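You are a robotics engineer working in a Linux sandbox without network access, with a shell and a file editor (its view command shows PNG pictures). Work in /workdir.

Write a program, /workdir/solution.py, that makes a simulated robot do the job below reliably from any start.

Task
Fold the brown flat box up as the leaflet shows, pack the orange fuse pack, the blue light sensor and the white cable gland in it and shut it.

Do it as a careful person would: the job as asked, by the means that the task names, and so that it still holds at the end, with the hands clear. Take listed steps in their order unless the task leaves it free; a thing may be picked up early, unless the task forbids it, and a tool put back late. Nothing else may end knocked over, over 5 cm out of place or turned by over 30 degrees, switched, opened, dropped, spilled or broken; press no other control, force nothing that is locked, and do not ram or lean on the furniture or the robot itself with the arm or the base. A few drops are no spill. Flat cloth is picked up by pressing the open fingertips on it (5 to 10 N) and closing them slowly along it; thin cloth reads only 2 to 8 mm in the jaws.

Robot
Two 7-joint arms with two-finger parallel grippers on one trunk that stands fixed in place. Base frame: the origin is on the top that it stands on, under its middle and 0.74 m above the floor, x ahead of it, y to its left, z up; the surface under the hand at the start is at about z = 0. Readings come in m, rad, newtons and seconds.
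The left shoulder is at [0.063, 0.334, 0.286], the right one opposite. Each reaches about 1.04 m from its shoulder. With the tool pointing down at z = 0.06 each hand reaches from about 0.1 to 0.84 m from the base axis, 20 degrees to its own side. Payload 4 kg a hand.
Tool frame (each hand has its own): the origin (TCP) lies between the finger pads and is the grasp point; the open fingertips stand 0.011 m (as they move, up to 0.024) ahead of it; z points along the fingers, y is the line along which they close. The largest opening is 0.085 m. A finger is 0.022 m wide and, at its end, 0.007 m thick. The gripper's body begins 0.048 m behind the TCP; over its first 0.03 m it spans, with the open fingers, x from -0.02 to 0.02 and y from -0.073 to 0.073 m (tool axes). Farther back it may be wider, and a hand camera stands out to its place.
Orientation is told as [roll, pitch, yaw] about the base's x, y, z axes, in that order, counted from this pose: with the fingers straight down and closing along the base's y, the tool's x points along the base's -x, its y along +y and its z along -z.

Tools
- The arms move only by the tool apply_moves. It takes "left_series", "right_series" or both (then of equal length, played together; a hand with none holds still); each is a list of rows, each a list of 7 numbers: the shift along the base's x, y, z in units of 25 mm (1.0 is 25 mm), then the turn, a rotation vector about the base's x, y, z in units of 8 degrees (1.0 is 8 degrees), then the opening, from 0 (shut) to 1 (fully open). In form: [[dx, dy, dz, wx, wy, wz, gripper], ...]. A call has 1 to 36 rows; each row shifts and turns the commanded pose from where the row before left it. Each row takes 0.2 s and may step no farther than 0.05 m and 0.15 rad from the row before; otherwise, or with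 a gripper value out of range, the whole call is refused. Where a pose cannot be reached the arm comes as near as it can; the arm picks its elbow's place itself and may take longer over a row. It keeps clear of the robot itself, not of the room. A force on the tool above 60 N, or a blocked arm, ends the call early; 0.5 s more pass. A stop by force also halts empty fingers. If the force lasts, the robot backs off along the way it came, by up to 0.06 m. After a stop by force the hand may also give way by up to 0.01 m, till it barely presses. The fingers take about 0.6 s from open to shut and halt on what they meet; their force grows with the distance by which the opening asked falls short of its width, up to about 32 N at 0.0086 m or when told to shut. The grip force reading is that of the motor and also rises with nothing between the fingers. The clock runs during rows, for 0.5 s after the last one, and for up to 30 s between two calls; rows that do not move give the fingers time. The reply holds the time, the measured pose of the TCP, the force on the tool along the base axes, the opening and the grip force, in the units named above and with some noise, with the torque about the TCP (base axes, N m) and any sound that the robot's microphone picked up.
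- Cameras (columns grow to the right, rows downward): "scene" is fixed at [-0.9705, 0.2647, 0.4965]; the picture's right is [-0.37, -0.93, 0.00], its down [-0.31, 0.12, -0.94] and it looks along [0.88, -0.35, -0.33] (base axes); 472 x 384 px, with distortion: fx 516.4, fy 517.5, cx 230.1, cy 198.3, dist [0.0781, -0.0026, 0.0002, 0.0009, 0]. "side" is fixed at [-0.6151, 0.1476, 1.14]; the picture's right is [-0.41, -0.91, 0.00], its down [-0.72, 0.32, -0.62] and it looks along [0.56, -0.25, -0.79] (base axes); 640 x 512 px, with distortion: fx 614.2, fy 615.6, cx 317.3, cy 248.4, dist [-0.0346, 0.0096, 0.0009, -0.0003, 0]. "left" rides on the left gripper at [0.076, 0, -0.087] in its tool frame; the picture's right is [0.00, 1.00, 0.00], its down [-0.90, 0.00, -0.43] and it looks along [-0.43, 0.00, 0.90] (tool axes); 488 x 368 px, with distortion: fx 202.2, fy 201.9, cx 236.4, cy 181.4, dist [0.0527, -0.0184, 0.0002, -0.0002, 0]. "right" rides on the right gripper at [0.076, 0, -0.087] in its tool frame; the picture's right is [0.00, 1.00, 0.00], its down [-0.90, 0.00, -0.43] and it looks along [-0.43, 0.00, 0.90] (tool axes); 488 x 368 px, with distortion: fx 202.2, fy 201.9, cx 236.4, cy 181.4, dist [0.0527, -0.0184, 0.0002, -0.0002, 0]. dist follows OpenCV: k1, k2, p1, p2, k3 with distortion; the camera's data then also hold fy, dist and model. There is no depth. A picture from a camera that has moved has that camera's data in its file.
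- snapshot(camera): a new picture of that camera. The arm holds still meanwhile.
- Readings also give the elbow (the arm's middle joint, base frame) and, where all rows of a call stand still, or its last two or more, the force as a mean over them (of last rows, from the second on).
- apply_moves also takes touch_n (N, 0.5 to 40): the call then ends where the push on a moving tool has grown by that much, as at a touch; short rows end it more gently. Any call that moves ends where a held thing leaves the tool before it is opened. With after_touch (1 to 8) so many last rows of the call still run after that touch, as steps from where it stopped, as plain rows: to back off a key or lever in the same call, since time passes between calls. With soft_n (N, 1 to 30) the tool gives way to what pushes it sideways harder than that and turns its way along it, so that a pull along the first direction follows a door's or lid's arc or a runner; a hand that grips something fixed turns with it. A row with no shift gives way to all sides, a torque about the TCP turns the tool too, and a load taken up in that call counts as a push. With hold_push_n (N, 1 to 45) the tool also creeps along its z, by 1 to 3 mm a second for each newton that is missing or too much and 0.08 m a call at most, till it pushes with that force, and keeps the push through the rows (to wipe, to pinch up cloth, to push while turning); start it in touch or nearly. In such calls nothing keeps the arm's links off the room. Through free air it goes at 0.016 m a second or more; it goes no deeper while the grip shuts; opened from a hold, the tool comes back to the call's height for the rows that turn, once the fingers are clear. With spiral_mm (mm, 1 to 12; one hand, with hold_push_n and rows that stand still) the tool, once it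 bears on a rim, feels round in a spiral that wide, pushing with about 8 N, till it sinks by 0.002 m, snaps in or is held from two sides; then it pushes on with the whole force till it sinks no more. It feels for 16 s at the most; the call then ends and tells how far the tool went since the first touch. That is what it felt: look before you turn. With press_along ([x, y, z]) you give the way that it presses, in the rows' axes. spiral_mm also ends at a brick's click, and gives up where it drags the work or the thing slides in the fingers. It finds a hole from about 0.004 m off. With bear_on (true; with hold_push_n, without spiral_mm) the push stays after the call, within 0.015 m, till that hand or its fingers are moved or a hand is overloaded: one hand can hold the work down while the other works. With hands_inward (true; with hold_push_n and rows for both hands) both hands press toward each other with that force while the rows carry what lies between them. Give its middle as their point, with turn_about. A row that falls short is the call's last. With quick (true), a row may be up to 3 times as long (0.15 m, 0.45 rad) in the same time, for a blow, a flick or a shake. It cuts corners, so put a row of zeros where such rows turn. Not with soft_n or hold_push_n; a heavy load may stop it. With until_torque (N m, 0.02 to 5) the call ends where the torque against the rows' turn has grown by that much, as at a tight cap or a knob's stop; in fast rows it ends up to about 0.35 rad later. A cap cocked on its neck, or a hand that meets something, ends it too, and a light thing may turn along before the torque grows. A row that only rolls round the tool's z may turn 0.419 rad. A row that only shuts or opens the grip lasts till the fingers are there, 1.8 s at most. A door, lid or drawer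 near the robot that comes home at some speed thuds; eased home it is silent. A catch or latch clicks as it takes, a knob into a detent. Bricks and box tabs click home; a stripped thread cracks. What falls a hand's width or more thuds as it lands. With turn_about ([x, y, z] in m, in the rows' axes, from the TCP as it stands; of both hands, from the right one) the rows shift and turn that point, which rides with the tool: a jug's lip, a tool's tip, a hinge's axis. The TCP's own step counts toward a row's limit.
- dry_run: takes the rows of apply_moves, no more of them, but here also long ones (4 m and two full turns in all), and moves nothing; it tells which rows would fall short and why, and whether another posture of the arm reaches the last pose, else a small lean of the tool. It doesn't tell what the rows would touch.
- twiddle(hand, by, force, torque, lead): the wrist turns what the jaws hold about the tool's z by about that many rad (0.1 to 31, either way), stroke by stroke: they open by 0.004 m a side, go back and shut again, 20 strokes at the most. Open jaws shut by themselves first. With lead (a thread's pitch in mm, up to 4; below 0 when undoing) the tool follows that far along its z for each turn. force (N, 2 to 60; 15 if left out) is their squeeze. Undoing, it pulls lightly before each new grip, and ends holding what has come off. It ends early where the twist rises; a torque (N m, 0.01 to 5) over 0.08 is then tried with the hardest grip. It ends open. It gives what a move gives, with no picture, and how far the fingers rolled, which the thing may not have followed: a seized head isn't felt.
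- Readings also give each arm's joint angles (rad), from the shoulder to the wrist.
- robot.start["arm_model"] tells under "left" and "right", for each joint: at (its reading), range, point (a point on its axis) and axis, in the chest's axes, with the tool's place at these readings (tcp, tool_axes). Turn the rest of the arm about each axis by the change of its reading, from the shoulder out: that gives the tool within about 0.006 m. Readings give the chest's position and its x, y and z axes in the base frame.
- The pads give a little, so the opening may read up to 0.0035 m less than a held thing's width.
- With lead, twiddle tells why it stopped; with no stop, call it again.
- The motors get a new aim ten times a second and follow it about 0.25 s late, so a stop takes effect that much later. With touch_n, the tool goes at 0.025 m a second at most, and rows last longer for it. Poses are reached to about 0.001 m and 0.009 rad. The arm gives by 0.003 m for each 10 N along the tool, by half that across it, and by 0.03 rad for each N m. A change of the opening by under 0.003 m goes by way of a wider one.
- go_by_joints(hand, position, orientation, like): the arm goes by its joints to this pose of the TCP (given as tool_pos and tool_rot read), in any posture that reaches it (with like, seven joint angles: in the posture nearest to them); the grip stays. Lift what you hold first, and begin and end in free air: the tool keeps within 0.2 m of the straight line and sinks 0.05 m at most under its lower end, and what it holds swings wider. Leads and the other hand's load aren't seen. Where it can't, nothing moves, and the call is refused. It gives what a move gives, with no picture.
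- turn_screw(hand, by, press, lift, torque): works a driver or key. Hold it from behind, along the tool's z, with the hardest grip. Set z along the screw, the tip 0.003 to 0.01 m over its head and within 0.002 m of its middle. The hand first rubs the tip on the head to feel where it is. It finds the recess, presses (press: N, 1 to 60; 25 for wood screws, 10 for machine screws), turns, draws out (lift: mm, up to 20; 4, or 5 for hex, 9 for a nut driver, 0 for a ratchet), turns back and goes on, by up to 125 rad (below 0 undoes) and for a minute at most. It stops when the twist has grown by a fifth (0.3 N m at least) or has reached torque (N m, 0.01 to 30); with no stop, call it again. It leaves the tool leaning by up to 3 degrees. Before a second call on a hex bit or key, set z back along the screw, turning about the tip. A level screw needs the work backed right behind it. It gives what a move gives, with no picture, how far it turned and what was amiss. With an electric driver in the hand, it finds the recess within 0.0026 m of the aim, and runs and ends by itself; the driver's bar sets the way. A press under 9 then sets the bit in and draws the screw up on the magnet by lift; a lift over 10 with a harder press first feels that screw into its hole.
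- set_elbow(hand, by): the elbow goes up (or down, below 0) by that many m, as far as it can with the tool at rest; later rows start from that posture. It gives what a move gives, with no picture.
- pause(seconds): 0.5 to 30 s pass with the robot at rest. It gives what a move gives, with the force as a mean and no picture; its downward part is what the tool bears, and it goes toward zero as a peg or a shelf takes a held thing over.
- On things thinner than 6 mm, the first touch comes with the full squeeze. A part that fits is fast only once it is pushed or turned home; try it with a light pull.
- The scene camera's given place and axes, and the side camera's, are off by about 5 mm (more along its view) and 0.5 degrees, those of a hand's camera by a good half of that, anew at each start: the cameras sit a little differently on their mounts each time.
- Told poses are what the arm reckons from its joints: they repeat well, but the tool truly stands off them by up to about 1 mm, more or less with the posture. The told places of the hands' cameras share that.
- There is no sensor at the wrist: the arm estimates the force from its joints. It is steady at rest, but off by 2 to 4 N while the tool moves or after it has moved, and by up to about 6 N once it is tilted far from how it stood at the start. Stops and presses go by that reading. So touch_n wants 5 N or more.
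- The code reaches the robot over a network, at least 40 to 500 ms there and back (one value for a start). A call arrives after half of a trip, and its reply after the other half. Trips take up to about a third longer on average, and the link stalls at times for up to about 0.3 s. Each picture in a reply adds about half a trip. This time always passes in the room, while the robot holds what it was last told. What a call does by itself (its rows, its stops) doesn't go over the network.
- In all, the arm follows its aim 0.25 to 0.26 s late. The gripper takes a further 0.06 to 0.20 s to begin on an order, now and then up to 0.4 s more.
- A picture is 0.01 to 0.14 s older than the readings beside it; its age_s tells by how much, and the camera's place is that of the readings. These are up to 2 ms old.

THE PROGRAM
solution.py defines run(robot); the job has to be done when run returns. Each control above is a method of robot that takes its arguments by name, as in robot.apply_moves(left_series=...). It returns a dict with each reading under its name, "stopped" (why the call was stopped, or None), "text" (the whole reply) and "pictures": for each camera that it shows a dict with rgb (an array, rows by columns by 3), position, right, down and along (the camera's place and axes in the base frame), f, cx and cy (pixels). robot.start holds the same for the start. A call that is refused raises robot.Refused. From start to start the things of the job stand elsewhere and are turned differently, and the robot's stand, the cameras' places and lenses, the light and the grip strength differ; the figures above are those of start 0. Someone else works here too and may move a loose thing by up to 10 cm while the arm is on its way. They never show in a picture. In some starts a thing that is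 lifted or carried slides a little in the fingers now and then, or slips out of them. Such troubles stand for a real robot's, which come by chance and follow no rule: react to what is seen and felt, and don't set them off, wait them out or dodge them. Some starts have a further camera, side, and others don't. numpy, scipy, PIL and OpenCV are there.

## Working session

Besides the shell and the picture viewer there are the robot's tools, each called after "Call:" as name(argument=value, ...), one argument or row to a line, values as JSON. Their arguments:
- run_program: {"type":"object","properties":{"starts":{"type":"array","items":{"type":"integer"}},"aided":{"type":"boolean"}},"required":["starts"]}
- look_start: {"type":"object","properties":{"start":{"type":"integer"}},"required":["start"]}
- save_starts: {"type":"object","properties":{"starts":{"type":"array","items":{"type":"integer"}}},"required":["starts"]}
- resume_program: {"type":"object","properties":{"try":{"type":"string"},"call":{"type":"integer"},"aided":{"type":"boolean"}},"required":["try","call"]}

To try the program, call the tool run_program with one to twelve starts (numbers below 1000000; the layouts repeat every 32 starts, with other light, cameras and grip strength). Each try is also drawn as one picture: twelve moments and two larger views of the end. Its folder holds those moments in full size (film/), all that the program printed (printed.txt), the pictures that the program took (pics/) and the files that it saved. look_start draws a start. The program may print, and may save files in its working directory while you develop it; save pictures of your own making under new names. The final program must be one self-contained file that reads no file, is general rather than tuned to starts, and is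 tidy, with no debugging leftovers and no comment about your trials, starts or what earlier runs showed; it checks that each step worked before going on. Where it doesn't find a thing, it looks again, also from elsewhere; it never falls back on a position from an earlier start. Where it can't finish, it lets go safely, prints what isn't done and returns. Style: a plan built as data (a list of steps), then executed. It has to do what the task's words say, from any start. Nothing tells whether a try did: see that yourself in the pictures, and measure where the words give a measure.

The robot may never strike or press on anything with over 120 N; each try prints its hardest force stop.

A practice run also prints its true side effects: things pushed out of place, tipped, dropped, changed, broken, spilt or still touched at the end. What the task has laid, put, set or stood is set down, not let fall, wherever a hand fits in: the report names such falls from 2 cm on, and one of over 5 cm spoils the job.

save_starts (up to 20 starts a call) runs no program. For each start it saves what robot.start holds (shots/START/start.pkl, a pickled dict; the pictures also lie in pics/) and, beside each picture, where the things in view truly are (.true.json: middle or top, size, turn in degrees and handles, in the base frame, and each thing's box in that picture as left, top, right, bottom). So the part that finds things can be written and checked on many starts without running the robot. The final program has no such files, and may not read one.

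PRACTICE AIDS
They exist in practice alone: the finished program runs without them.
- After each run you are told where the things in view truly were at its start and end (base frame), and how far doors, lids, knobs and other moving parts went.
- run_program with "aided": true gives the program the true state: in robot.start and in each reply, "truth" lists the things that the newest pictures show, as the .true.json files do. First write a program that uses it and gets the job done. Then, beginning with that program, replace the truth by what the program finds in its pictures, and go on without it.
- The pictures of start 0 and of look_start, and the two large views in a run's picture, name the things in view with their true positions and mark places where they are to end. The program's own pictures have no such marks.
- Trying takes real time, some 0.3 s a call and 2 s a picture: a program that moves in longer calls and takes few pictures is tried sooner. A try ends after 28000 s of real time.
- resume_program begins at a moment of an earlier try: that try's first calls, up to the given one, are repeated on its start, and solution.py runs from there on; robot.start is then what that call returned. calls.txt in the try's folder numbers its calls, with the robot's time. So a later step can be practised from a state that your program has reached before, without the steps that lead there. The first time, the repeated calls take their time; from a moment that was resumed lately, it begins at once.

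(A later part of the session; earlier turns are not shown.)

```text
done: fold the lid's flap
done: fold the back wall up
done: pack the orange fuse pack
done: pack the blue light sensor
done: pack the white cable gland
done: shut the lid

start 232: the program ran to its end; ended at 1235 s after 658 calls; force stops 0; side effects: none; picture: runs/082_start232/film.png
truly, at the start (base frame, m): brown flat box middle [0.162, -0.143, 0.002], turned -178.0 degrees; orange fuse pack middle [0.08, 0.179, 0.009], turned -92.0 degrees; brown flat box inside top [0.162, -0.145, 0.003], turned -178.0 degrees; blue light sensor middle [0.202, 0.117, 0.009], turned 72.0 degrees; white cable gland middle [0.012, 0.103, 0.01], turned 70.0 degrees; brown flat box left front ear middle [0.281, -0.032, 0.002], turned to -0.0 degrees (shut 90.0, open 0.0); brown flat box left back ear middle [0.287, -0.246, 0.002], turned to 0.0 degrees (shut 90.0, open 0.0); brown flat box left side middle [0.284, -0.14, 0.002], turned to -0.0 degrees (shut 90.0, open 0.0); brown flat box left lid wing middle [0.279, -0.352, 0.002], turned to 0.0 degrees (shut 90.0, open 0.0); brown flat box inner wall middle [0.157, 0.022, 0.002], turned to -0.0 degrees (shut 90.0, open 0.0); brown flat box wall top middle [0.158, -0.007, 0.002], turned to -0.0 degrees (shut 90.0, open 0.0); brown flat box front wall middle [0.159, -0.036, 0.002], turned to -0.0 degrees (shut 90.0, open 0.0); brown flat box back wall middle [0.165, -0.25, 0.002], turned to -0.0 degrees (shut 90.0, open 0.0)
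truly, at the end (base frame, m): brown flat box middle [0.168, 0.147, 0.002], turned 157.0 degrees; orange fuse pack middle [-0.203, 0.103, 0.009], turned 88.0 degrees; brown flat box inside top [0.168, 0.145, 0.003], turned 157.0 degrees; blue light sensor middle [0.202, -0.687, 0.009], turned -108.0 degrees; white cable gland middle [-0.232, 0.22, 0.01], turned 75.0 degrees; brown flat box inner wall middle [0.204, 0.231, 0.057], turned to 73.3 degrees (shut 90.0, open 0.0); brown flat box wall top middle [0.214, 0.252, 0.045], turned to 34.1 degrees (shut 90.0, open 0.0); brown flat box front wall middle [0.207, 0.237, 0.021], turned to 50.6 degrees (shut 90.0, open 0.0); brown flat box right back ear middle [0.074, 0.102, 0.028], turned to 89.0 degrees (shut 90.0, open 0.0); brown flat box left front ear middle [0.261, 0.192, 0.027], turned to 90.4 degrees (shut 90.0, open 0.0); brown flat box right front ear middle [0.137, 0.247, 0.028], turned to 87.1 degrees (shut 90.0, open 0.0); brown flat box right side middle [0.079, 0.186, 0.027], turned to 87.4 degrees (shut 90.0, open 0.0); brown flat box left back ear middle [0.199, 0.045, 0.027], turned to 83.2 degrees (shut 90.0, open 0.0); brown flat box back wall middle [0.126, 0.048, 0.002], turned to 0.2 degrees (shut 90.0, open 0.0); brown flat box left side middle [0.257, 0.108, 0.027], turned to 89.3 degrees (shut 90.0, open 0.0); brown flat box lid middle [0.085, -0.045, 0.002], turned to -0.2 degrees (shut 90.0, open 0.0)
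truly, parts that move: brown flat box left front ear turns from 90 (shut) to 0 (open) degrees: -0 at the start, -51.7 to 155.2 on the way, 90.4 at the end; brown flat box left back ear turns from 90 (shut) to 0 (open) degrees: 0 at the start, -52 to 144.4 on the way, 83.2 at the end; brown flat box left side turns from 90 (shut) to 0 (open) degrees: -0 at the start, -0 to 155.1 on the way, 89.3 at the end; brown flat box left lid wing turns from 90 (shut) to 0 (open) degrees: 0 at the start, 0 to 0.3 on the way, 0.2 at the end; brown flat box inner wall turns from 90 (shut) to 0 (open) degrees: -0 at the start, -0 to 125.6 on the way, 73.3 at the end; brown flat box wall top turns from 90 (shut) to 0 (open) degrees: -0 at the start, -0 to 60.4 on the way, 34.1 at the end; brown flat box front wall turns from 90 (shut) to 0 (open) degrees: -0 at the start, -0.1 to 91.6 on the way, 50.6 at the end; brown flat box back wall turns from 90 (shut) to 0 (open) degrees: -0 at the start, -0.2 to 2.3 on the way, 0.2 at the end
done: fold the sides up
done: turn the left back ear in
done: turn the right back ear in
done: turn the left front ear in
done: turn the right front ear in
done: crease the front wall
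roll the inner wall in and lock its tabs: the inner wall jams
roll the inner wall in and lock its tabs: not yet as it should be
roll the inner wall in and lock its tabs: not yet as it should be
roll the inner wall in and lock its tabs: not yet as it should be
roll the inner wall in and lock its tabs: not yet as it should be
roll the inner wall in and lock its tabs: not yet as it should be
roll the inner wall in and lock its tabs: not yet as it should be
roll the inner wall in and lock its tabs: the inner wall jams
roll the inner wall in and lock its tabs: not yet as it should be
roll the inner wall in and lock its tabs: not yet as it should be
not done: roll the inner wall in and lock its tabs; see that the left back ear is still in; see that the right back ear is still in; fold the lid's left wing; fold the lid's right wing; fold the lid's flap; fold the back wall up; pack the orange fuse pack; pack the blue light sensor; pack the white cable gland; shut the lid

start 201: the program ran to its end; ended at 1054 s after 493 calls; force stops 0; side effects: none; picture: runs/082_start201/film.png
truly, at the start (base frame, m): brown flat box middle [0.224, -0.262, 0.002], turned 44.0 degrees; orange fuse pack middle [0.3, -0.574, 0.009], turned -123.0 degrees; brown flat box inside top [0.223, -0.261, 0.003], turned 44.0 degrees; blue light sensor middle [0.399, -0.545, 0.009], turned -99.0 degrees; white cable gland middle [0.399, -0.397, 0.01], turned -42.0 degrees; leaflet middle [0.395, -0.026, 0.133], turned -54.0 degrees; brown flat box inner wall middle [0.337, -0.381, 0.002], turned to -0.0 degrees (shut 90.0, open 0.0); brown flat box wall top middle [0.318, -0.36, 0.002], turned to -0.0 degrees (shut 90.0, open 0.0); brown flat box front wall middle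 [0.298, -0.339, 0.002], turned to -0.0 degrees (shut 90.0, open 0.0); brown flat box left front ear middle [0.21, -0.424, 0.002], turned to -0.0 degrees (shut 90.0, open 0.0); brown flat box right back ear middle [0.238, -0.1, 0.002], turned to 0.0 degrees (shut 90.0, open 0.0); brown flat box right side middle [0.312, -0.177, 0.002], turned to 0.0 degrees (shut 90.0, open 0.0); brown flat box right lid wing middle [0.158, -0.031, 0.002], turned to 0.0 degrees (shut 90.0, open 0.0); brown flat box right front ear middle [0.386, -0.255, 0.002], turned to -0.0 degrees (shut 90.0, open 0.0); brown flat box back wall middle [0.15, -0.184, 0.002], turned to -0.0 degrees (shut 90.0, open 0.0); brown flat box left side middle [0.135, -0.346, 0.002], turned to 0.0 degrees (shut 90.0, open 0.0)
truly, at the end (base frame, m): brown flat box middle [0.377, -0.367, 0.002], turned 50.0 degrees; orange fuse pack middle [0.356, -0.399, 0.012], turned -130.0 degrees; brown flat box inside top [0.376, -0.366, 0.003], turned 50.0 degrees; blue light sensor middle [0.404, -0.34, 0.012], turned -130.0 degrees; white cable gland middle [0.351, -0.342, 0.013], turned -41.0 degrees; brown flat box wall top middle [0.438, -0.417, 0.053], turned to 88.0 degrees (shut 90.0, open 0.0); brown flat box front wall middle [0.44, -0.419, 0.027], turned to 89.4 degrees (shut 90.0, open 0.0); brown flat box lid middle [0.372, -0.362, 0.05], turned to 94.0 degrees (shut 90.0, open 0.0); brown flat box inner wall middle [0.435, -0.415, 0.028], turned to 91.2 degrees (shut 90.0, open 0.0); brown flat box lid flap middle [0.431, -0.412, 0.027], turned to 85.8 degrees (shut 90.0, open 0.0); brown flat box back wall middle [0.314, -0.313, 0.027], turned to 87.7 degrees (shut 90.0, open 0.0); brown flat box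 left front ear middle [0.394, -0.469, 0.027], turned to 89.6 degrees (shut 90.0, open 0.0); brown flat box right front ear middle [0.481, -0.365, 0.027], turned to 89.6 degrees (shut 90.0, open 0.0); brown flat box right back ear middle [0.361, -0.264, 0.027], turned to 89.5 degrees (shut 90.0, open 0.0); brown flat box left lid wing middle [0.316, -0.433, 0.031], turned to 96.5 degrees (shut 90.0, open 0.0); brown flat box right lid wing middle [0.432, -0.295, 0.031], turned to 96.2 degrees (shut 90.0, open 0.0)
truly, parts that move: brown flat box inner wall turns from 90 (shut) to 0 (open) degrees: -0 at the start, -0 to 106.6 on the way, 91.2 at the end; brown flat box wall top turns from 90 (shut) to 0 (open) degrees: -0 at the start, -0 to 98.4 on the way, 88 at the end; brown flat box front wall turns from 90 (shut) to 0 (open) degrees: -0 at the start, -0.1 to 90.7 on the way, 89.4 at the end; brown flat box left front ear turns from 90 (shut) to 0 (open) degrees: -0 at the start, -31.9 to 149 on the way, 89.6 at the end; brown flat box right back ear turns from 90 (shut) to 0 (open) degrees: 0 at the start, -27.1 to 149.9 on the way, 89.5 at the end; brown flat box right side turns from 90 (shut) to 0 (open) degrees: 0 at the start, 0 to 147.7 on the way, 89.1 at the end; brown flat box right lid wing turns from 90 (shut) to 0 (open) degrees: 0 at the start, 0 to 164.8 on the way, 96.2 at the end; brown flat box right front ear turns from 90 (shut) to 0 (open) degrees: -0 at the start, -26.8 to 149.8 on the way, 89.6 at the end
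done: fold the sides up
done: turn the left back ear in
done: turn the right back ear in
done: turn the left front ear in
done: turn the right front ear in
done: crease the front wall
roll the inner wall in and lock its tabs: the inner wall jams
roll the inner wall in and lock its tabs: not yet as it should be
done: roll the inner wall in and lock its tabs
done: see that the left back ear is still in
done: see that the right back ear is still in
done: fold the lid's left wing
done: fold the lid's right wing
done: fold the lid's flap
done: fold the back wall up
done: pack the orange fuse pack
done: pack the blue light sensor
done: pack the white cable gland
done: shut the lid

start 229: the program ran to its end; ended at 1421 s after 670 calls; force stops 0; side effects: none; picture: runs/082_start229/film.png
truly, at the start (base frame, m): brown flat box middle [0.01, 0.155, 0.002], turned 8.0 degrees; orange fuse pack middle [0.175, -0.063, 0.009], turned -150.0 degrees; brown flat box inside top [0.01, 0.156, 0.003], turned 8.0 degrees; blue light sensor middle [0.013, -0.137, 0.009], turned -140.0 degrees; white cable gland middle [0.098, -0.168, 0.01], turned -98.0 degrees; leaflet middle [0.328, 0.309, 0.133], turned -89.0 degrees; brown flat box right front ear middle [0.146, 0.065, 0.002], turned to -0.0 degrees (shut 90.0, open 0.0)
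truly, at the end (base frame, m): brown flat box middle [0.339, -0.315, 0.002], turned 16.0 degrees; white cable gland middle [0.328, -0.282, 0.013], turned -75.0 degrees; brown flat box wall top middle [0.361, -0.391, 0.053], turned to 87.8 degrees (shut 90.0, open 0.0); brown flat box front wall middle [0.362, -0.394, 0.027], turned to 89.4 degrees (shut 90.0, open 0.0); brown flat box inner wall middle [0.36, -0.387, 0.028], turned to 91.4 degrees (shut 90.0, open 0.0); brown flat box lid middle [0.337, -0.308, 0.05], turned to 93.9 degrees (shut 90.0, open 0.0); brown flat box lid flap middle [0.358, -0.383, 0.027], turned to 85.9 degrees (shut 90.0, open 0.0); brown flat box back wall middle [0.316, -0.236, 0.027], turned to 87.6 degrees (shut 90.0, open 0.0); brown flat box right front ear middle [0.425, -0.372, 0.027], turned to 89.6 degrees (shut 90.0, open 0.0); brown flat box left front ear middle [0.296, -0.409, 0.027], turned to 89.6 degrees (shut 90.0, open 0.0); brown flat box right back ear middle [0.383, -0.221, 0.027], turned to 89.5 degrees (shut 90.0, open 0.0); brown flat box left back ear middle [0.252, -0.259, 0.027], turned to 89.4 degrees (shut 90.0, open 0.0); brown flat box right lid wing middle [0.424, -0.286, 0.031], turned to 97.0 degrees (shut 90.0, open 0.0); brown flat box left lid wing middle [0.252, -0.336, 0.031], turned to 97.9 degrees (shut 90.0, open 0.0); brown flat box right side middle [0.432, -0.288, 0.027], turned to 89.8 degrees (shut 90.0, open 0.0); brown flat box left side middle [0.246, -0.342, 0.027], turned to 89.6 degrees (shut 90.0, open 0.0)
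truly, parts that move: brown flat box right front ear turns from 90 (shut) to 0 (open) degrees: -0 at the start, -62.4 to 146.7 on the way, 89.6 at the end; brown flat box right side turns from 90 (shut) to 0 (open) degrees: 0 at the start, 0 to 158 on the way, 89.8 at the end; brown flat box wall top turns from 90 (shut) to 0 (open) degrees: -0 at the start, -0 to 98.2 on the way, 87.8 at the end; brown flat box front wall turns from 90 (shut) to 0 (open) degrees: -0 at the start, -0.1 to 90.7 on the way, 89.4 at the end; brown flat box inner wall turns from 90 (shut) to 0 (open) degrees: -0 at the start, -0 to 104.2 on the way, 91.4 at the end; brown flat box right back ear turns from 90 (shut) to 0 (open) degrees: 0 at the start, -62.7 to 144.8 on the way, 89.5 at the end; brown flat box left front ear turns from 90 (shut) to 0 (open) degrees: -0 at the start, -32.2 to 149.2 on the way, 89.6 at the end; brown flat box back wall turns from 90 (shut) to 0 (open) degrees: -0 at the start, -0.3 to 90.5 on the way, 87.6 at the end
done: fold the sides up
done: turn the left back ear in
done: turn the right back ear in
done: turn the left front ear in
done: turn the right front ear in
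done: crease the front wall
done: roll the inner wall in and lock its tabs
done: see that the left back ear is still in
done: see that the right back ear is still in
done: fold the lid's left wing
done: fold the lid's right wing
done: fold the lid's flap
done: fold the back wall up
done: pack the orange fuse pack
done: pack the blue light sensor
done: pack the white cable gland
done: shut the lid

start 264: the program ran to its end; ended at 1320 s after 601 calls; force stops 0; side effects: none; picture: runs/082_start264/film.png
truly, at the start (base frame, m): brown flat box middle [0.162, -0.143, 0.002], turned -178.0 degrees; orange fuse pack middle [0.08, 0.179, 0.009], turned -92.0 degrees; brown flat box inside top [0.162, -0.145, 0.003], turned -178.0 degrees; blue light sensor middle [0.202, 0.117, 0.009], turned 72.0 degrees; white cable gland middle [0.012, 0.103, 0.01], turned 70.0 degrees; brown flat box left back ear middle [0.287, -0.246, 0.002], turned to 0.0 degrees (shut 90.0, open 0.0); brown flat box left lid wing middle [0.279, -0.352, 0.002], turned to 0.0 degrees (shut 90.0, open 0.0); brown flat box left side middle [0.284, -0.14, 0.002], turned to -0.0 degrees (shut 90.0, open 0.0); brown flat box left front ear middle [0.281, -0.032, 0.002], turned to -0.0 degrees (shut 90.0, open 0.0); brown flat box back wall middle [0.165, -0.25, 0.002], turned to -0.0 degrees (shut 90.0, open 0.0); brown flat box inner wall middle [0.157, 0.021, 0.002], turned to -0.0 degrees (shut 90.0, open 0.0); brown flat box lid middle [0.167, -0.352, 0.002], turned to 0.0 degrees (shut 90.0, open 0.0); brown flat box wall top middle [0.158, -0.007, 0.002], turned to -0.0 degrees (shut 90.0, open 0.0); brown flat box front wall middle [0.159, -0.036, 0.002],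 turned to -0.0 degrees (shut 90.0, open 0.0); brown flat box lid flap middle [0.17, -0.45, 0.002], turned to 0.0 degrees (shut 90.0, open 0.0)
truly, at the end (base frame, m): brown flat box middle [0.117, 0.15, 0.002], turned -101.0 degrees; orange fuse pack middle [0.121, 0.192, 0.012], turned 79.0 degrees; brown flat box inside top [0.118, 0.15, 0.003], turned -101.0 degrees; blue light sensor middle [0.106, 0.115, 0.012], turned 79.0 degrees; brown flat box wall top middle [0.04, 0.166, 0.053], turned to 87.1 degrees (shut 90.0, open 0.0); brown flat box front wall middle [0.036, 0.166, 0.027], turned to 89.4 degrees (shut 90.0, open 0.0); brown flat box inner wall middle [0.043, 0.165, 0.028], turned to 92.1 degrees (shut 90.0, open 0.0); brown flat box lid flap middle [0.048, 0.164, 0.026], turned to 85.5 degrees (shut 90.0, open 0.0); brown flat box lid middle [0.124, 0.149, 0.05], turned to 94.3 degrees (shut 90.0, open 0.0); brown flat box back wall middle [0.198, 0.134, 0.027], turned to 87.7 degrees (shut 90.0, open 0.0); brown flat box right front ear middle [0.027, 0.099, 0.027], turned to 89.6 degrees (shut 90.0, open 0.0); brown flat box left front ear middle [0.053, 0.232, 0.027], turned to 89.6 degrees (shut 90.0, open 0.0); brown flat box right back ear middle [0.181, 0.068, 0.027], turned to 89.5 degrees (shut 90.0, open 0.0); brown flat box left back ear middle [0.207, 0.202, 0.027], turned to 89.5 degrees (shut 90.0, open 0.0); brown flat box right lid wing middle [0.104, 0.062, 0.03], turned to 97.3 degrees (shut 90.0, open 0.0); brown flat box left lid wing middle [0.138, 0.237, 0.03], turned to 97.8 degrees (shut 90.0, open 0.0)
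truly, parts that move: brown flat box left back ear turns from 90 (shut) to 0 (open) degrees: 0 at the start, -48 to 145.6 on the way, 89.5 at the end; brown flat box left lid wing turns from 90 (shut) to 0 (open) degrees: 0 at the start, 0 to 167.9 on the way, 97.8 at the end; brown flat box left side turns from 90 (shut) to 0 (open) degrees: -0 at the start, -0 to 154 on the way, 89 at the end; brown flat box left front ear turns from 90 (shut) to 0 (open) degrees: -0 at the start, -47.7 to 153.8 on the way, 89.6 at the end; brown flat box back wall turns from 90 (shut) to 0 (open) degrees: -0 at the start, -0.2 to 90.5 on the way, 87.7 at the end; brown flat box inner wall turns from 90 (shut) to 0 (open) degrees: -0 at the start, -0 to 108 on the way, 92.1 at the end; brown flat box lid turns from 90 (shut) to 0 (open) degrees: 0 at the start, -0.7 to 94.4 on the way, 94.3 at the end; brown flat box wall top turns from 90 (shut) to 0 (open) degrees: -0 at the start, -0 to 97.8 on the way, 87.1 at the end
moving the orange fuse pack: the fingers are empty
done: fold the sides up
done: turn the left back ear in
done: turn the right back ear in
done: turn the left front ear in
done: turn the right front ear in
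done: crease the front wall
done: roll the inner wall in and lock its tabs
done: see that the left back ear is still in
done: see that the right back ear is still in
done: fold the lid's left wing
done: fold the lid's right wing
done: fold the lid's flap
done: fold the back wall up
done: pack the orange fuse pack
done: pack the blue light sensor
done: pack the white cable gland
done: shut the lid
```

```bash
cd /workdir && cmp solution.py main_082.py && echo same && ls runs | tail -15 && ls runs/082_start232 && cat runs/082_start232/printed.txt | head -80
```

```text
same
081_start43
081_start69
081_start72
082_start192
082_start193
082_start194
082_start195
082_start196
082_start197
082_start198
082_start199
082_start201
082_start229
082_start232
082_start264
calls.txt
film
film.png
pics
printed.txt
solution.py
done: fold the sides up
done: turn the left back ear in
done: turn the right back ear in
done: turn the left front ear in
done: turn the right front ear in
done: crease the front wall
roll the inner wall in and lock its tabs: the inner wall jams
roll the inner wall in and lock its tabs: not yet as it should be
roll the inner wall in and lock its tabs: not yet as it should be
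roll the inner wall in and lock its tabs: not yet as it should be
roll the inner wall in and lock its tabs: not yet as it should be
roll the inner wall in and lock its tabs: not yet as it should be
roll the inner wall in and lock its tabs: not yet as it should be
roll the inner wall in and lock its tabs: the inner wall jams
roll the inner wall in and lock its tabs: not yet as it should be
roll the inner wall in and lock its tabs: not yet as it should be
not done: roll the inner wall in and lock its tabs; see that the left back ear is still in; see that the right back ear is still in; fold the lid's left wing; fold the lid's right wing; fold the lid's flap; fold the back wall up; pack the orange fuse pack; pack the blue light sensor; pack the white cable gland; shut the lid
```

View /workdir/runs/082_start232/film.png

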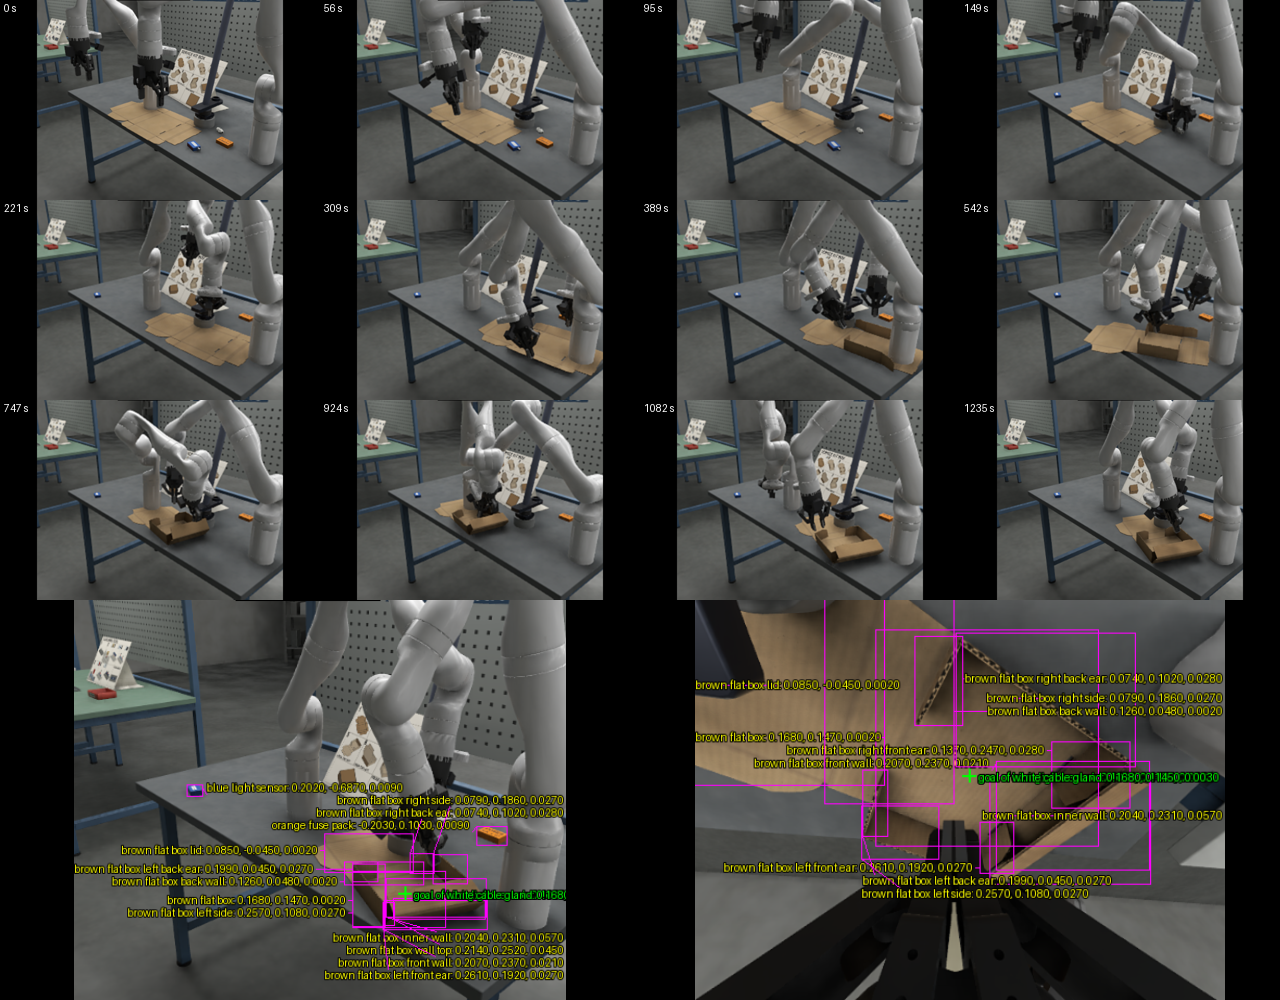

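```bash
cd /workdir && grep -n "def " src/7_steps.py && sed -n '/^def curl_front/,/^def fold_on_lid/p' src/7_steps.py | head -190; cat src/8_plan.py
```

```text
11:def standing(*states):
17:def planar(root, out, camera, sway):
25:    def pose(r, z, tilt=0, opening=0):
31:def in_plane(root, out, cameras, sways=SWAYS, offsets=(0,)):
36:def span(inner, outer):
42:def outer_tip(r, z, tilt, opening):
47:def pressing(spot, spread, tilts):
49:    def style(azimuth, tilt, roll):
60:def holding(y, spread_x, spread_y, *states):
66:def hold_down(holder, newtons):
75:def let_go(holder):
82:def lifting(part, ends, card):
86:    def style(side, tilt, half_turn, bow):
90:        def place(share):
95:        def pose(share, z, opening):
109:def holds(hand):
113:def hold_fast(hand, path, speed):
121:def set_down(hand, share, level):
132:def rake(job, name):
157:def handles(job):
163:def stroking(shift):
167:    def stroked(style, stroke, cost):
176:def sliding(job, start, target):
182:    def carried(style, slant):
183:        def pose(z, opening, share):
194:def drag_blank(job, target):
210:def carry_box(job, target):
233:def frozen(angles):
237:def bear_on_edges(fingers, edges, newtons):
263:def on_arc(width, depth, angle, newtons):
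269:def prise_up(fingers, flat, width, newtons):
285:def crease(finger, width, angle, seconds, radius):
296:def edge_role(hinge, out, width, state):
303:def side_roles():
307:def fold_sides(job, roles):
322:def ear_roles(side, end, *states):
326:    def circling(axes, radius, climb, cost):
327:        def pose(angle, z=0, off_side=None):
344:def fold_ear(job, roles):
370:def front_roles(across):
382:def curl_front(job, roles):
402:def roll_in(hand):
420:def lock_front(job, roles):
448:def wing_roles(side):
454:def flap_roles():
460:def fold_on_lid(job, roles, panel, angle, seconds, radius):
471:def back_wall_roles():
475:    def tipping(style, draw):
476:        def pose(z, opening, angle=0, lift=0):
488:def fold_back_wall(job, roles):
503:def packing_roles(job, name):
512:def pack(job, _, name):
517:    def slot():
532:def on_lid(angle, r):
543:def shutting_roles():
550:def shut_lid(job, roles):
def curl_front(job, roles):
    """Raises the front wall, then creases the wall top by pushing so near it that the inner wall stays straight."""
    holder, finger = job.begin(roles)
    hold_down(holder, 30)
    prise_up([finger], [not {"front wall", "wall top"} & set(job.angles)], 55.9, 19)
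    finger.go(*LIFT, speed=5)
    job.arms.pause(2)
    finger.tare()
    finger.go(*CURL[:-1], speed=4)
    if norm(finger.force()) > 22:
        finger.go(*CURL[-3::-1], LIFT[-1], speed=10)
        raise Trouble("the wall top does not fold")
    finger.go(CURL[-1], speed=4)
    job.arms.pause(2)
    finger.go(*FLATTEN, speed=5)
    job.arms.pause(5)
    finger.go(FLATTEN[1], (-50, 100), (0, HOVER), speed=10)
    let_go(holder)


def roll_in(hand):
    """Rolls the inner wall down; its tabs bind on the floor until a turn of the shut hand lifts them along."""
    for r, z, tilt, opening in ROLL:
        hand.go((r, z, tilt, opening))
        if norm(hand.force()) > 42 or hand.opening() > opening + 9:
            break
    else:
        for _ in range(4):
            for coordinates in WRING:
                hand.go(coordinates)
            if hand.opening() < 13:
                return
            hand.go(outer_tip(86, 10, -8, hand.opening() + 8))
    wider = (OPEN - opening) / 2
    hand.go((r + wider * cos(tilt), z - wider * sin(tilt), tilt, OPEN))
    raise Trouble("the inner wall jams")


def lock_front(job, roles):
    """The outer finger raises the front wall, the inner one rolls the inner wall down; a press sets the tabs."""
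    holder, hand = job.begin(roles)
    hold_down(holder, 27)
    hand.feel(outer_tip(128, 24, 35, OPEN))
    hand.go(*RAISE, CATCH)
    hand.tare()
    roll_in(hand)
    hand.go((78, 12, 0, 0))
    outward = hand.way((0, 0), (1, 0))
    hand.place = hand.place + outward * (hand.give() @ outward)
    hand.go((78, 12, 0, 7))
    hand.go((78, -4, 0, 7), speed=3)
    job.arms.pause(1)
    hand.go((78, 7, 0, 28))
    hand.go((78, 72, 0, 28), speed=15)
    hand.go((78, 72))
    hand.tare()
    hand.go((78, 50), speed=5)
    hand.press(32)
    job.arms.pause(1)
    hand.go((78, 60), (78, HOVER), speed=15)
    let_go(holder)
    if job.arms.clicks:
        job.angles.update({"wall top": 90, "inner wall": 90})


@cache
def wing_roles(side):
    sx = SIDES[side]
    return holding(215, 35, 10, frozen(WINGS_UP)), edge_role((sx * 92.2, 215), sx * X, 43.8, TRAY)


@cache
def flap_roles():
    keys = [(52, HOVER), (52, -2), (-16, 28), (30, HOVER)]
    return (holding(200, 15, 15, frozen(WINGS_UP)),
            Role(in_plane(285.2 * Y, Y, (Y, -Y), offsets=(0, -30, 30)), keys, standing(WINGS_UP)))


def fold_on_lid(job, roles, panel, angle, seconds, radius):


# ---------------------------------------------------------------- the plan

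ATTEMPTS = 8


class Step(NamedTuple):
    """What to do and the hands' roles in it; it either folds hinges to (least, usual, most) degrees or packs a part."""
    name: str
    roles: Callable
    act: Callable
    folds: dict = {}
    clicks: int = 0
    part: str = ""
    likely_done: bool = False

    def demand(self, job):
        return self.roles(job), {name: angles[1] for name, angles in self.folds.items()}

    def done(self, job):
        return self.part in job.packed if self.part else job.arms.clicks >= self.clicks and job.check(self.folds)


PLAN = [
    Step("fold the sides up", lambda job: side_roles(), fold_sides,
         {"left side": (74, 87, 115), "right side": (74, 87, 115)}),
    *[Step(f"turn the {side} {end} ear in",
           lambda job, key=(side, end): ear_roles(*key, frozen(SIDES_UP), frozen(EARS_IN)),
           fold_ear, {f"{side} {end} ear": (72, 86, 120)}) for end in ("back", "front") for side in SIDES],
    Step("crease the front wall", lambda job: front_roles(False), curl_front,
         {"front wall": (38, 52, 80), "wall top": (42, 76, 130)}),
    Step("roll the inner wall in and lock its tabs", lambda job: front_roles(True), lock_front,
         {"front wall": (76, 90, 110)}, clicks=2),
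    *[Step(f"see that the {side} back ear is still in", lambda job, key=(side, "back"): ear_roles(*key, frozen(TRAY)),
           fold_ear, {f"{side} back ear": (74, 86, 120)}, likely_done=True) for side in SIDES],
    *[Step(f"fold the lid's {side} wing", lambda job, side=side: wing_roles(side),
           partial(fold_on_lid, panel=f"{side} wing", angle=168, seconds=5, radius=44),
           {f"{side} wing": (82, 98, 135)}) for side in SIDES],
    Step("fold the lid's flap", lambda job: flap_roles(),
         partial(fold_on_lid, panel="flap", angle=122, seconds=4, radius=32), {"flap": (44, 60, 115)}),
    Step("fold the back wall up", lambda job: back_wall_roles(), fold_back_wall, {"back wall": (24, 37, 90)}),
    *[Step(f"pack the {name}", partial(packing_roles, name=name), partial(pack, name=name), part=name)
      for name in PARTS],
    Step("shut the lid", lambda job: shutting_roles(), shut_lid, {"back wall": (78, 89, 105), "lid": (85, 93, 110)}),
]


def carry_out(job, steps):
    """Does the first of the steps and checks it, in several attempts if need be; tells whether it worked."""
    step = steps[0]
    job.room.dead_ends, job.shunned = [], []
    for attempt in range(ATTEMPTS):
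        try:
            if step.likely_done and not attempt and step.done(job):
                return True
            try:
                demands = [coming.demand(job) for coming in [step, *[s for s in steps[1:] if not s.likely_done][:5]]]
                job.settle(demands, move_anyway=attempt >= 2)
                step.act(job, demands[0][0])
            except Trouble as trouble:
                print(f"{step.name}: {trouble}")
                job.arms.withdraw()
            if step.done(job):
                return True
            print(f"{step.name}: not yet as it should be")
        except Trouble as trouble:
            print(f"{step.name}, while checking: {trouble}")
            job.arms.withdraw()
    return False


def run(robot):
    job, steps = Job(robot), list(PLAN)
    try:
        job.survey()
        while steps and carry_out(job, steps):
            print("done:", steps.pop(0).name)
    except Trouble as trouble:
        print(trouble)
    job.arms.withdraw()
    if steps:
        print("not done:", "; ".join(step.name for step in steps))
```

```bash
cd /workdir && ls runs/082_start232/pics | grep -c png; ls runs/082_start232/pics | grep png | tr '\n' ' ' | cut -c1-3000; echo; cat sheet; head -5 runs/082_start232/calls.txt | cut -c1-200; wc -l runs/082_start232/calls.txt
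```

```text
79
000_left.png 000_right.png 000_scene.png 000_side.png 006_left.png 009_left.png 015_right.png 018_right.png 019_scene.png 020_side.png 029_right.png 051_right.png 069_right.png 088_left.png 101_left.png 104_right.png 115_right.png 119_left.png 129_left.png 134_right.png 144_right.png 146_right.png 155_right.png 161_left.png 162_right.png 182_left.png 183_right.png 188_right.png 189_left.png 207_left.png 208_right.png 211_right.png 213_right.png 217_left.png 218_right.png 234_left.png 235_right.png 242_right.png 250_right.png 259_left.png 260_right.png 277_left.png 278_right.png 284_left.png 285_right.png 302_left.png 303_right.png 308_right.png 316_right.png 323_left.png 324_right.png 355_left.png 356_right.png 361_right.png 369_right.png 374_left.png 375_right.png 395_left.png 396_right.png 435_left.png 443_left.png 449_left.png 450_right.png 489_left.png 497_left.png 504_left.png 505_right.png 547_left.png 555_left.png 561_left.png 562_right.png 601_left.png 609_left.png 617_right.png 618_left.png 656_right.png 657_left.png 675_right.png 676_left.png 

#!/usr/bin/env python3
import sys,glob,cv2,numpy as np
# sheet [cols] [scale] [pattern] [run]
cols=int(sys.argv[1]); sc=float(sys.argv[2]); pat=sys.argv[3] if len(sys.argv)>3 else '*'
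d=sys.argv[4] if len(sys.argv)>4 else sorted(glob.glob('/workdir/runs/*'))[-1]
if not d.startswith('/'): d=glob.glob(f'/workdir/runs/{d}*')[0]
fs=sorted(f for p in pat.split(',') for f in glob.glob(f'{d}/pics/{p}.png') if '/000_' not in f or p.startswith('000'))
ims=[]
for f in fs:
    im=cv2.imread(f); im=cv2.resize(im,(int(488*sc),int(368*sc)),interpolation=cv2.INTER_CUBIC)
    cv2.putText(im,f.split('/')[-1][:-4],(4,16),0,0.55,(0,255,255),1); ims.append(im)
while len(ims)%cols: ims.append(np.zeros_like(ims[0]))
cv2.imwrite('/workdir/pics/s.png',np.vstack([np.hstack(ims[i:i+cols]) for i in range(0,len(ims),cols)])); print(d,len(fs))
1 2.2 s apply_moves
2 3.8 s apply_moves
3 10.8 s apply_moves
4 14.9 s go_by_joints
5 15.0 s snapshot
657 runs/082_start232/calls.txt
```

```bash
cd /workdir && ./sheet 3 1.0 '323_*,324_*,355_*,356_*,361_*,369_*,374_*,375_*,395_*' 082_start232 && sed -n 323,397p runs/082_start232/calls.txt | cut -c1-120 | paste - - - | column -t | cut -c1-200; sed -n 360,382p src/7_steps.py
```

```text
/workdir/runs/082_start232 9
RAISE = [outer_tip(81.6 + 44 * cos(a) + 1.5 * sin(a), 1.5 + 44 * sin(a) - 1.5 * cos(a), 35, OPEN)
         for a in (40, 55, 70, 80, 86)]
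CATCH = outer_tip(85, 46, 45, OPEN)
ROLL = [outer_tip(*tip) for tip in ((82, 47, 45, 42), (81, 42, 35, 42), (81, 38, 22, 42), (81, 32, 14, 42),
                                    (81, 26, 8, 42), (81, 19, 0, 35), (86, 12, -8, 35))]
WRING = [outer_tip(*tip) for tip in ((87, 10, -10, 18), (84, 10, -10, 0), (83, 10, -5, 0), (80, 10, 2, 0))]
CURLING = [frozen({**EARS_IN, "front wall": 92, "wall top": angle}) for angle in (20, 45, 70, 95, 120)]


@cache
def front_roles(across):
    """One hand holds the floor down while the other works on the front wall, its fingers across or along it."""
    if across:
        keys = [outer_tip(128, HOVER, 35, OPEN), outer_tip(128, 24, 35, OPEN), CATCH, ROLL[0], ROLL[2], ROLL[6],
                (78, HOVER, 0, 30)]
        worker = Role(in_plane(ORIGIN, -Y, (X, -X), (0, -10, 10, -20, 20)), keys)
    else:
        keys = [(64, HOVER), (64, -2), LIFT[3], LIFT[-1], FLATTEN[-1], (0, HOVER)]
        worker = Role(in_plane(-132.6 * Y, -Y, (Y, -Y)), keys, standing(EARS_IN))
    return holding(28, 25, 15, *CURLING), worker


def curl_front(job, roles):bash: column: command not found
```

View /workdir/pics/s.png

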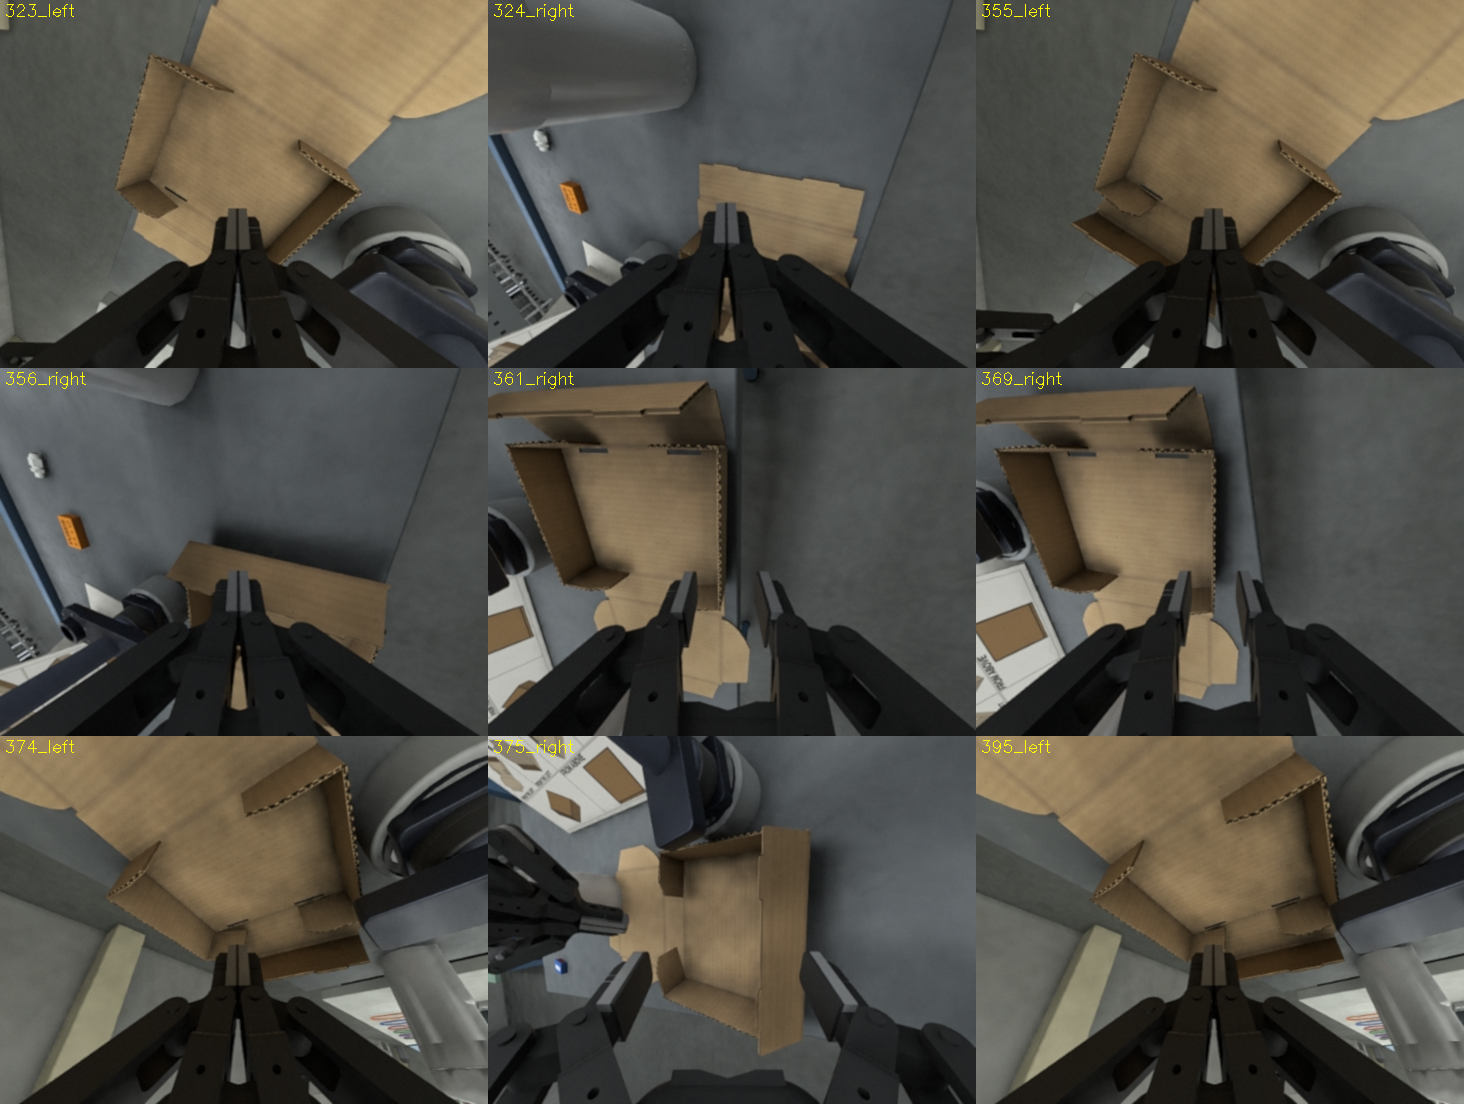

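```bash
cd /workdir && cat seg | head -30; ls runs/082_start232/pics | grep -v png | head -5; sed -n 375,397p runs/082_start232/calls.txt | cut -c1-140; ./sheet 3 1.0 '395_*,396_*,435_*,443_*,449_*,450_*,504_*,505_*,656_*' 082_start232; sed -n 340,360p src/7_steps.py
```

```text
#!/bin/bash
# seg RUN STEP [maxlines]: log of one step
awk -v k="== $2 " 'index($0,"== ")==1{p=(index($0,k)==1)} p' /workdir/runs/$1/log.txt | grep -v snaps | sed 's/apply //; s/  */ /g; s/\. / /g; s/\.\]/]/g' | cut -c1-${4:-230} | head -${3:-60}
000_left.json
000_right.json
000_scene.json
000_side.json
006_left.json
375 784.1 s apply_moves
376 785.8 s apply_moves
377 787.0 s apply_moves
378 788.6 s apply_moves
379 789.6 s apply_moves
380 790.4 s apply_moves
381 792.0 s pause
382 793.9 s apply_moves
383 795.1 s apply_moves
384 796.7 s apply_moves
385 803.0 s go_by_joints
386 805.7 s go_by_joints
387 806.9 s apply_moves
388 807.0 s snapshot
389 807.9 s apply_moves
390 809.1 s apply_moves
391 811.7 s apply_moves
392 813.1 s apply_moves
393 815.3 s apply_moves
394 816.5 s apply_moves
395 818.5 s apply_moves
396 818.6 s snapshot
397 820.1 s apply_moves
/workdir/runs/082_start232 9
    return (holding(0, 35, 30, *states),
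            Role(styles, [(-68, HOVER), (-68,), (40,), (130,), (0, 36, 0), (0, HOVER, 15)], card[card[:, 2] > 8]))


def fold_ear(job, roles):
    holder, finger = job.begin(roles)
    hold_down(holder, 16)
    finger.go((-68, 70), speed=20)
    finger.feel((-68,))
    finger.go(*[(angle,) for angle in (-45, -20, 0, 25, 45, 70, 90, 105, 120, 130)], speed=8)
    job.arms.pause(5)
    finger.go((100,), (70,), (35, 36), (0, 36), (-50, 36), (0, 36, 18), speed=18)
    finger.go((0, 36, -4), (0, 36, -4), (0, 36, -4), speed=6)
    finger.go((0, 36, 15), (0, HOVER, 15), speed=20)
    let_go(holder)


LIFT = [(101 * cos(a) - 51, 101 * sin(a) - 6.5) for a in (12, 20, 30, 45, 60, 75, 90, 104)]
CURL = [(r - 132.6, z) for r, z in ((112, 88), (112, 70), (76, 71), (64, 64), (61, 54), (61, 46))]
FLATTEN = [(r - 132.6, z) for r, z in ((58, 64), (41, 64), (41, 46), (36, 38))]
RAISE = [outer_tip(81.6 + 44 * cos(a) + 1.5 * sin(a), 1.5 + 44 * sin(a) - 1.5 * cos(a), 35, OPEN)
```

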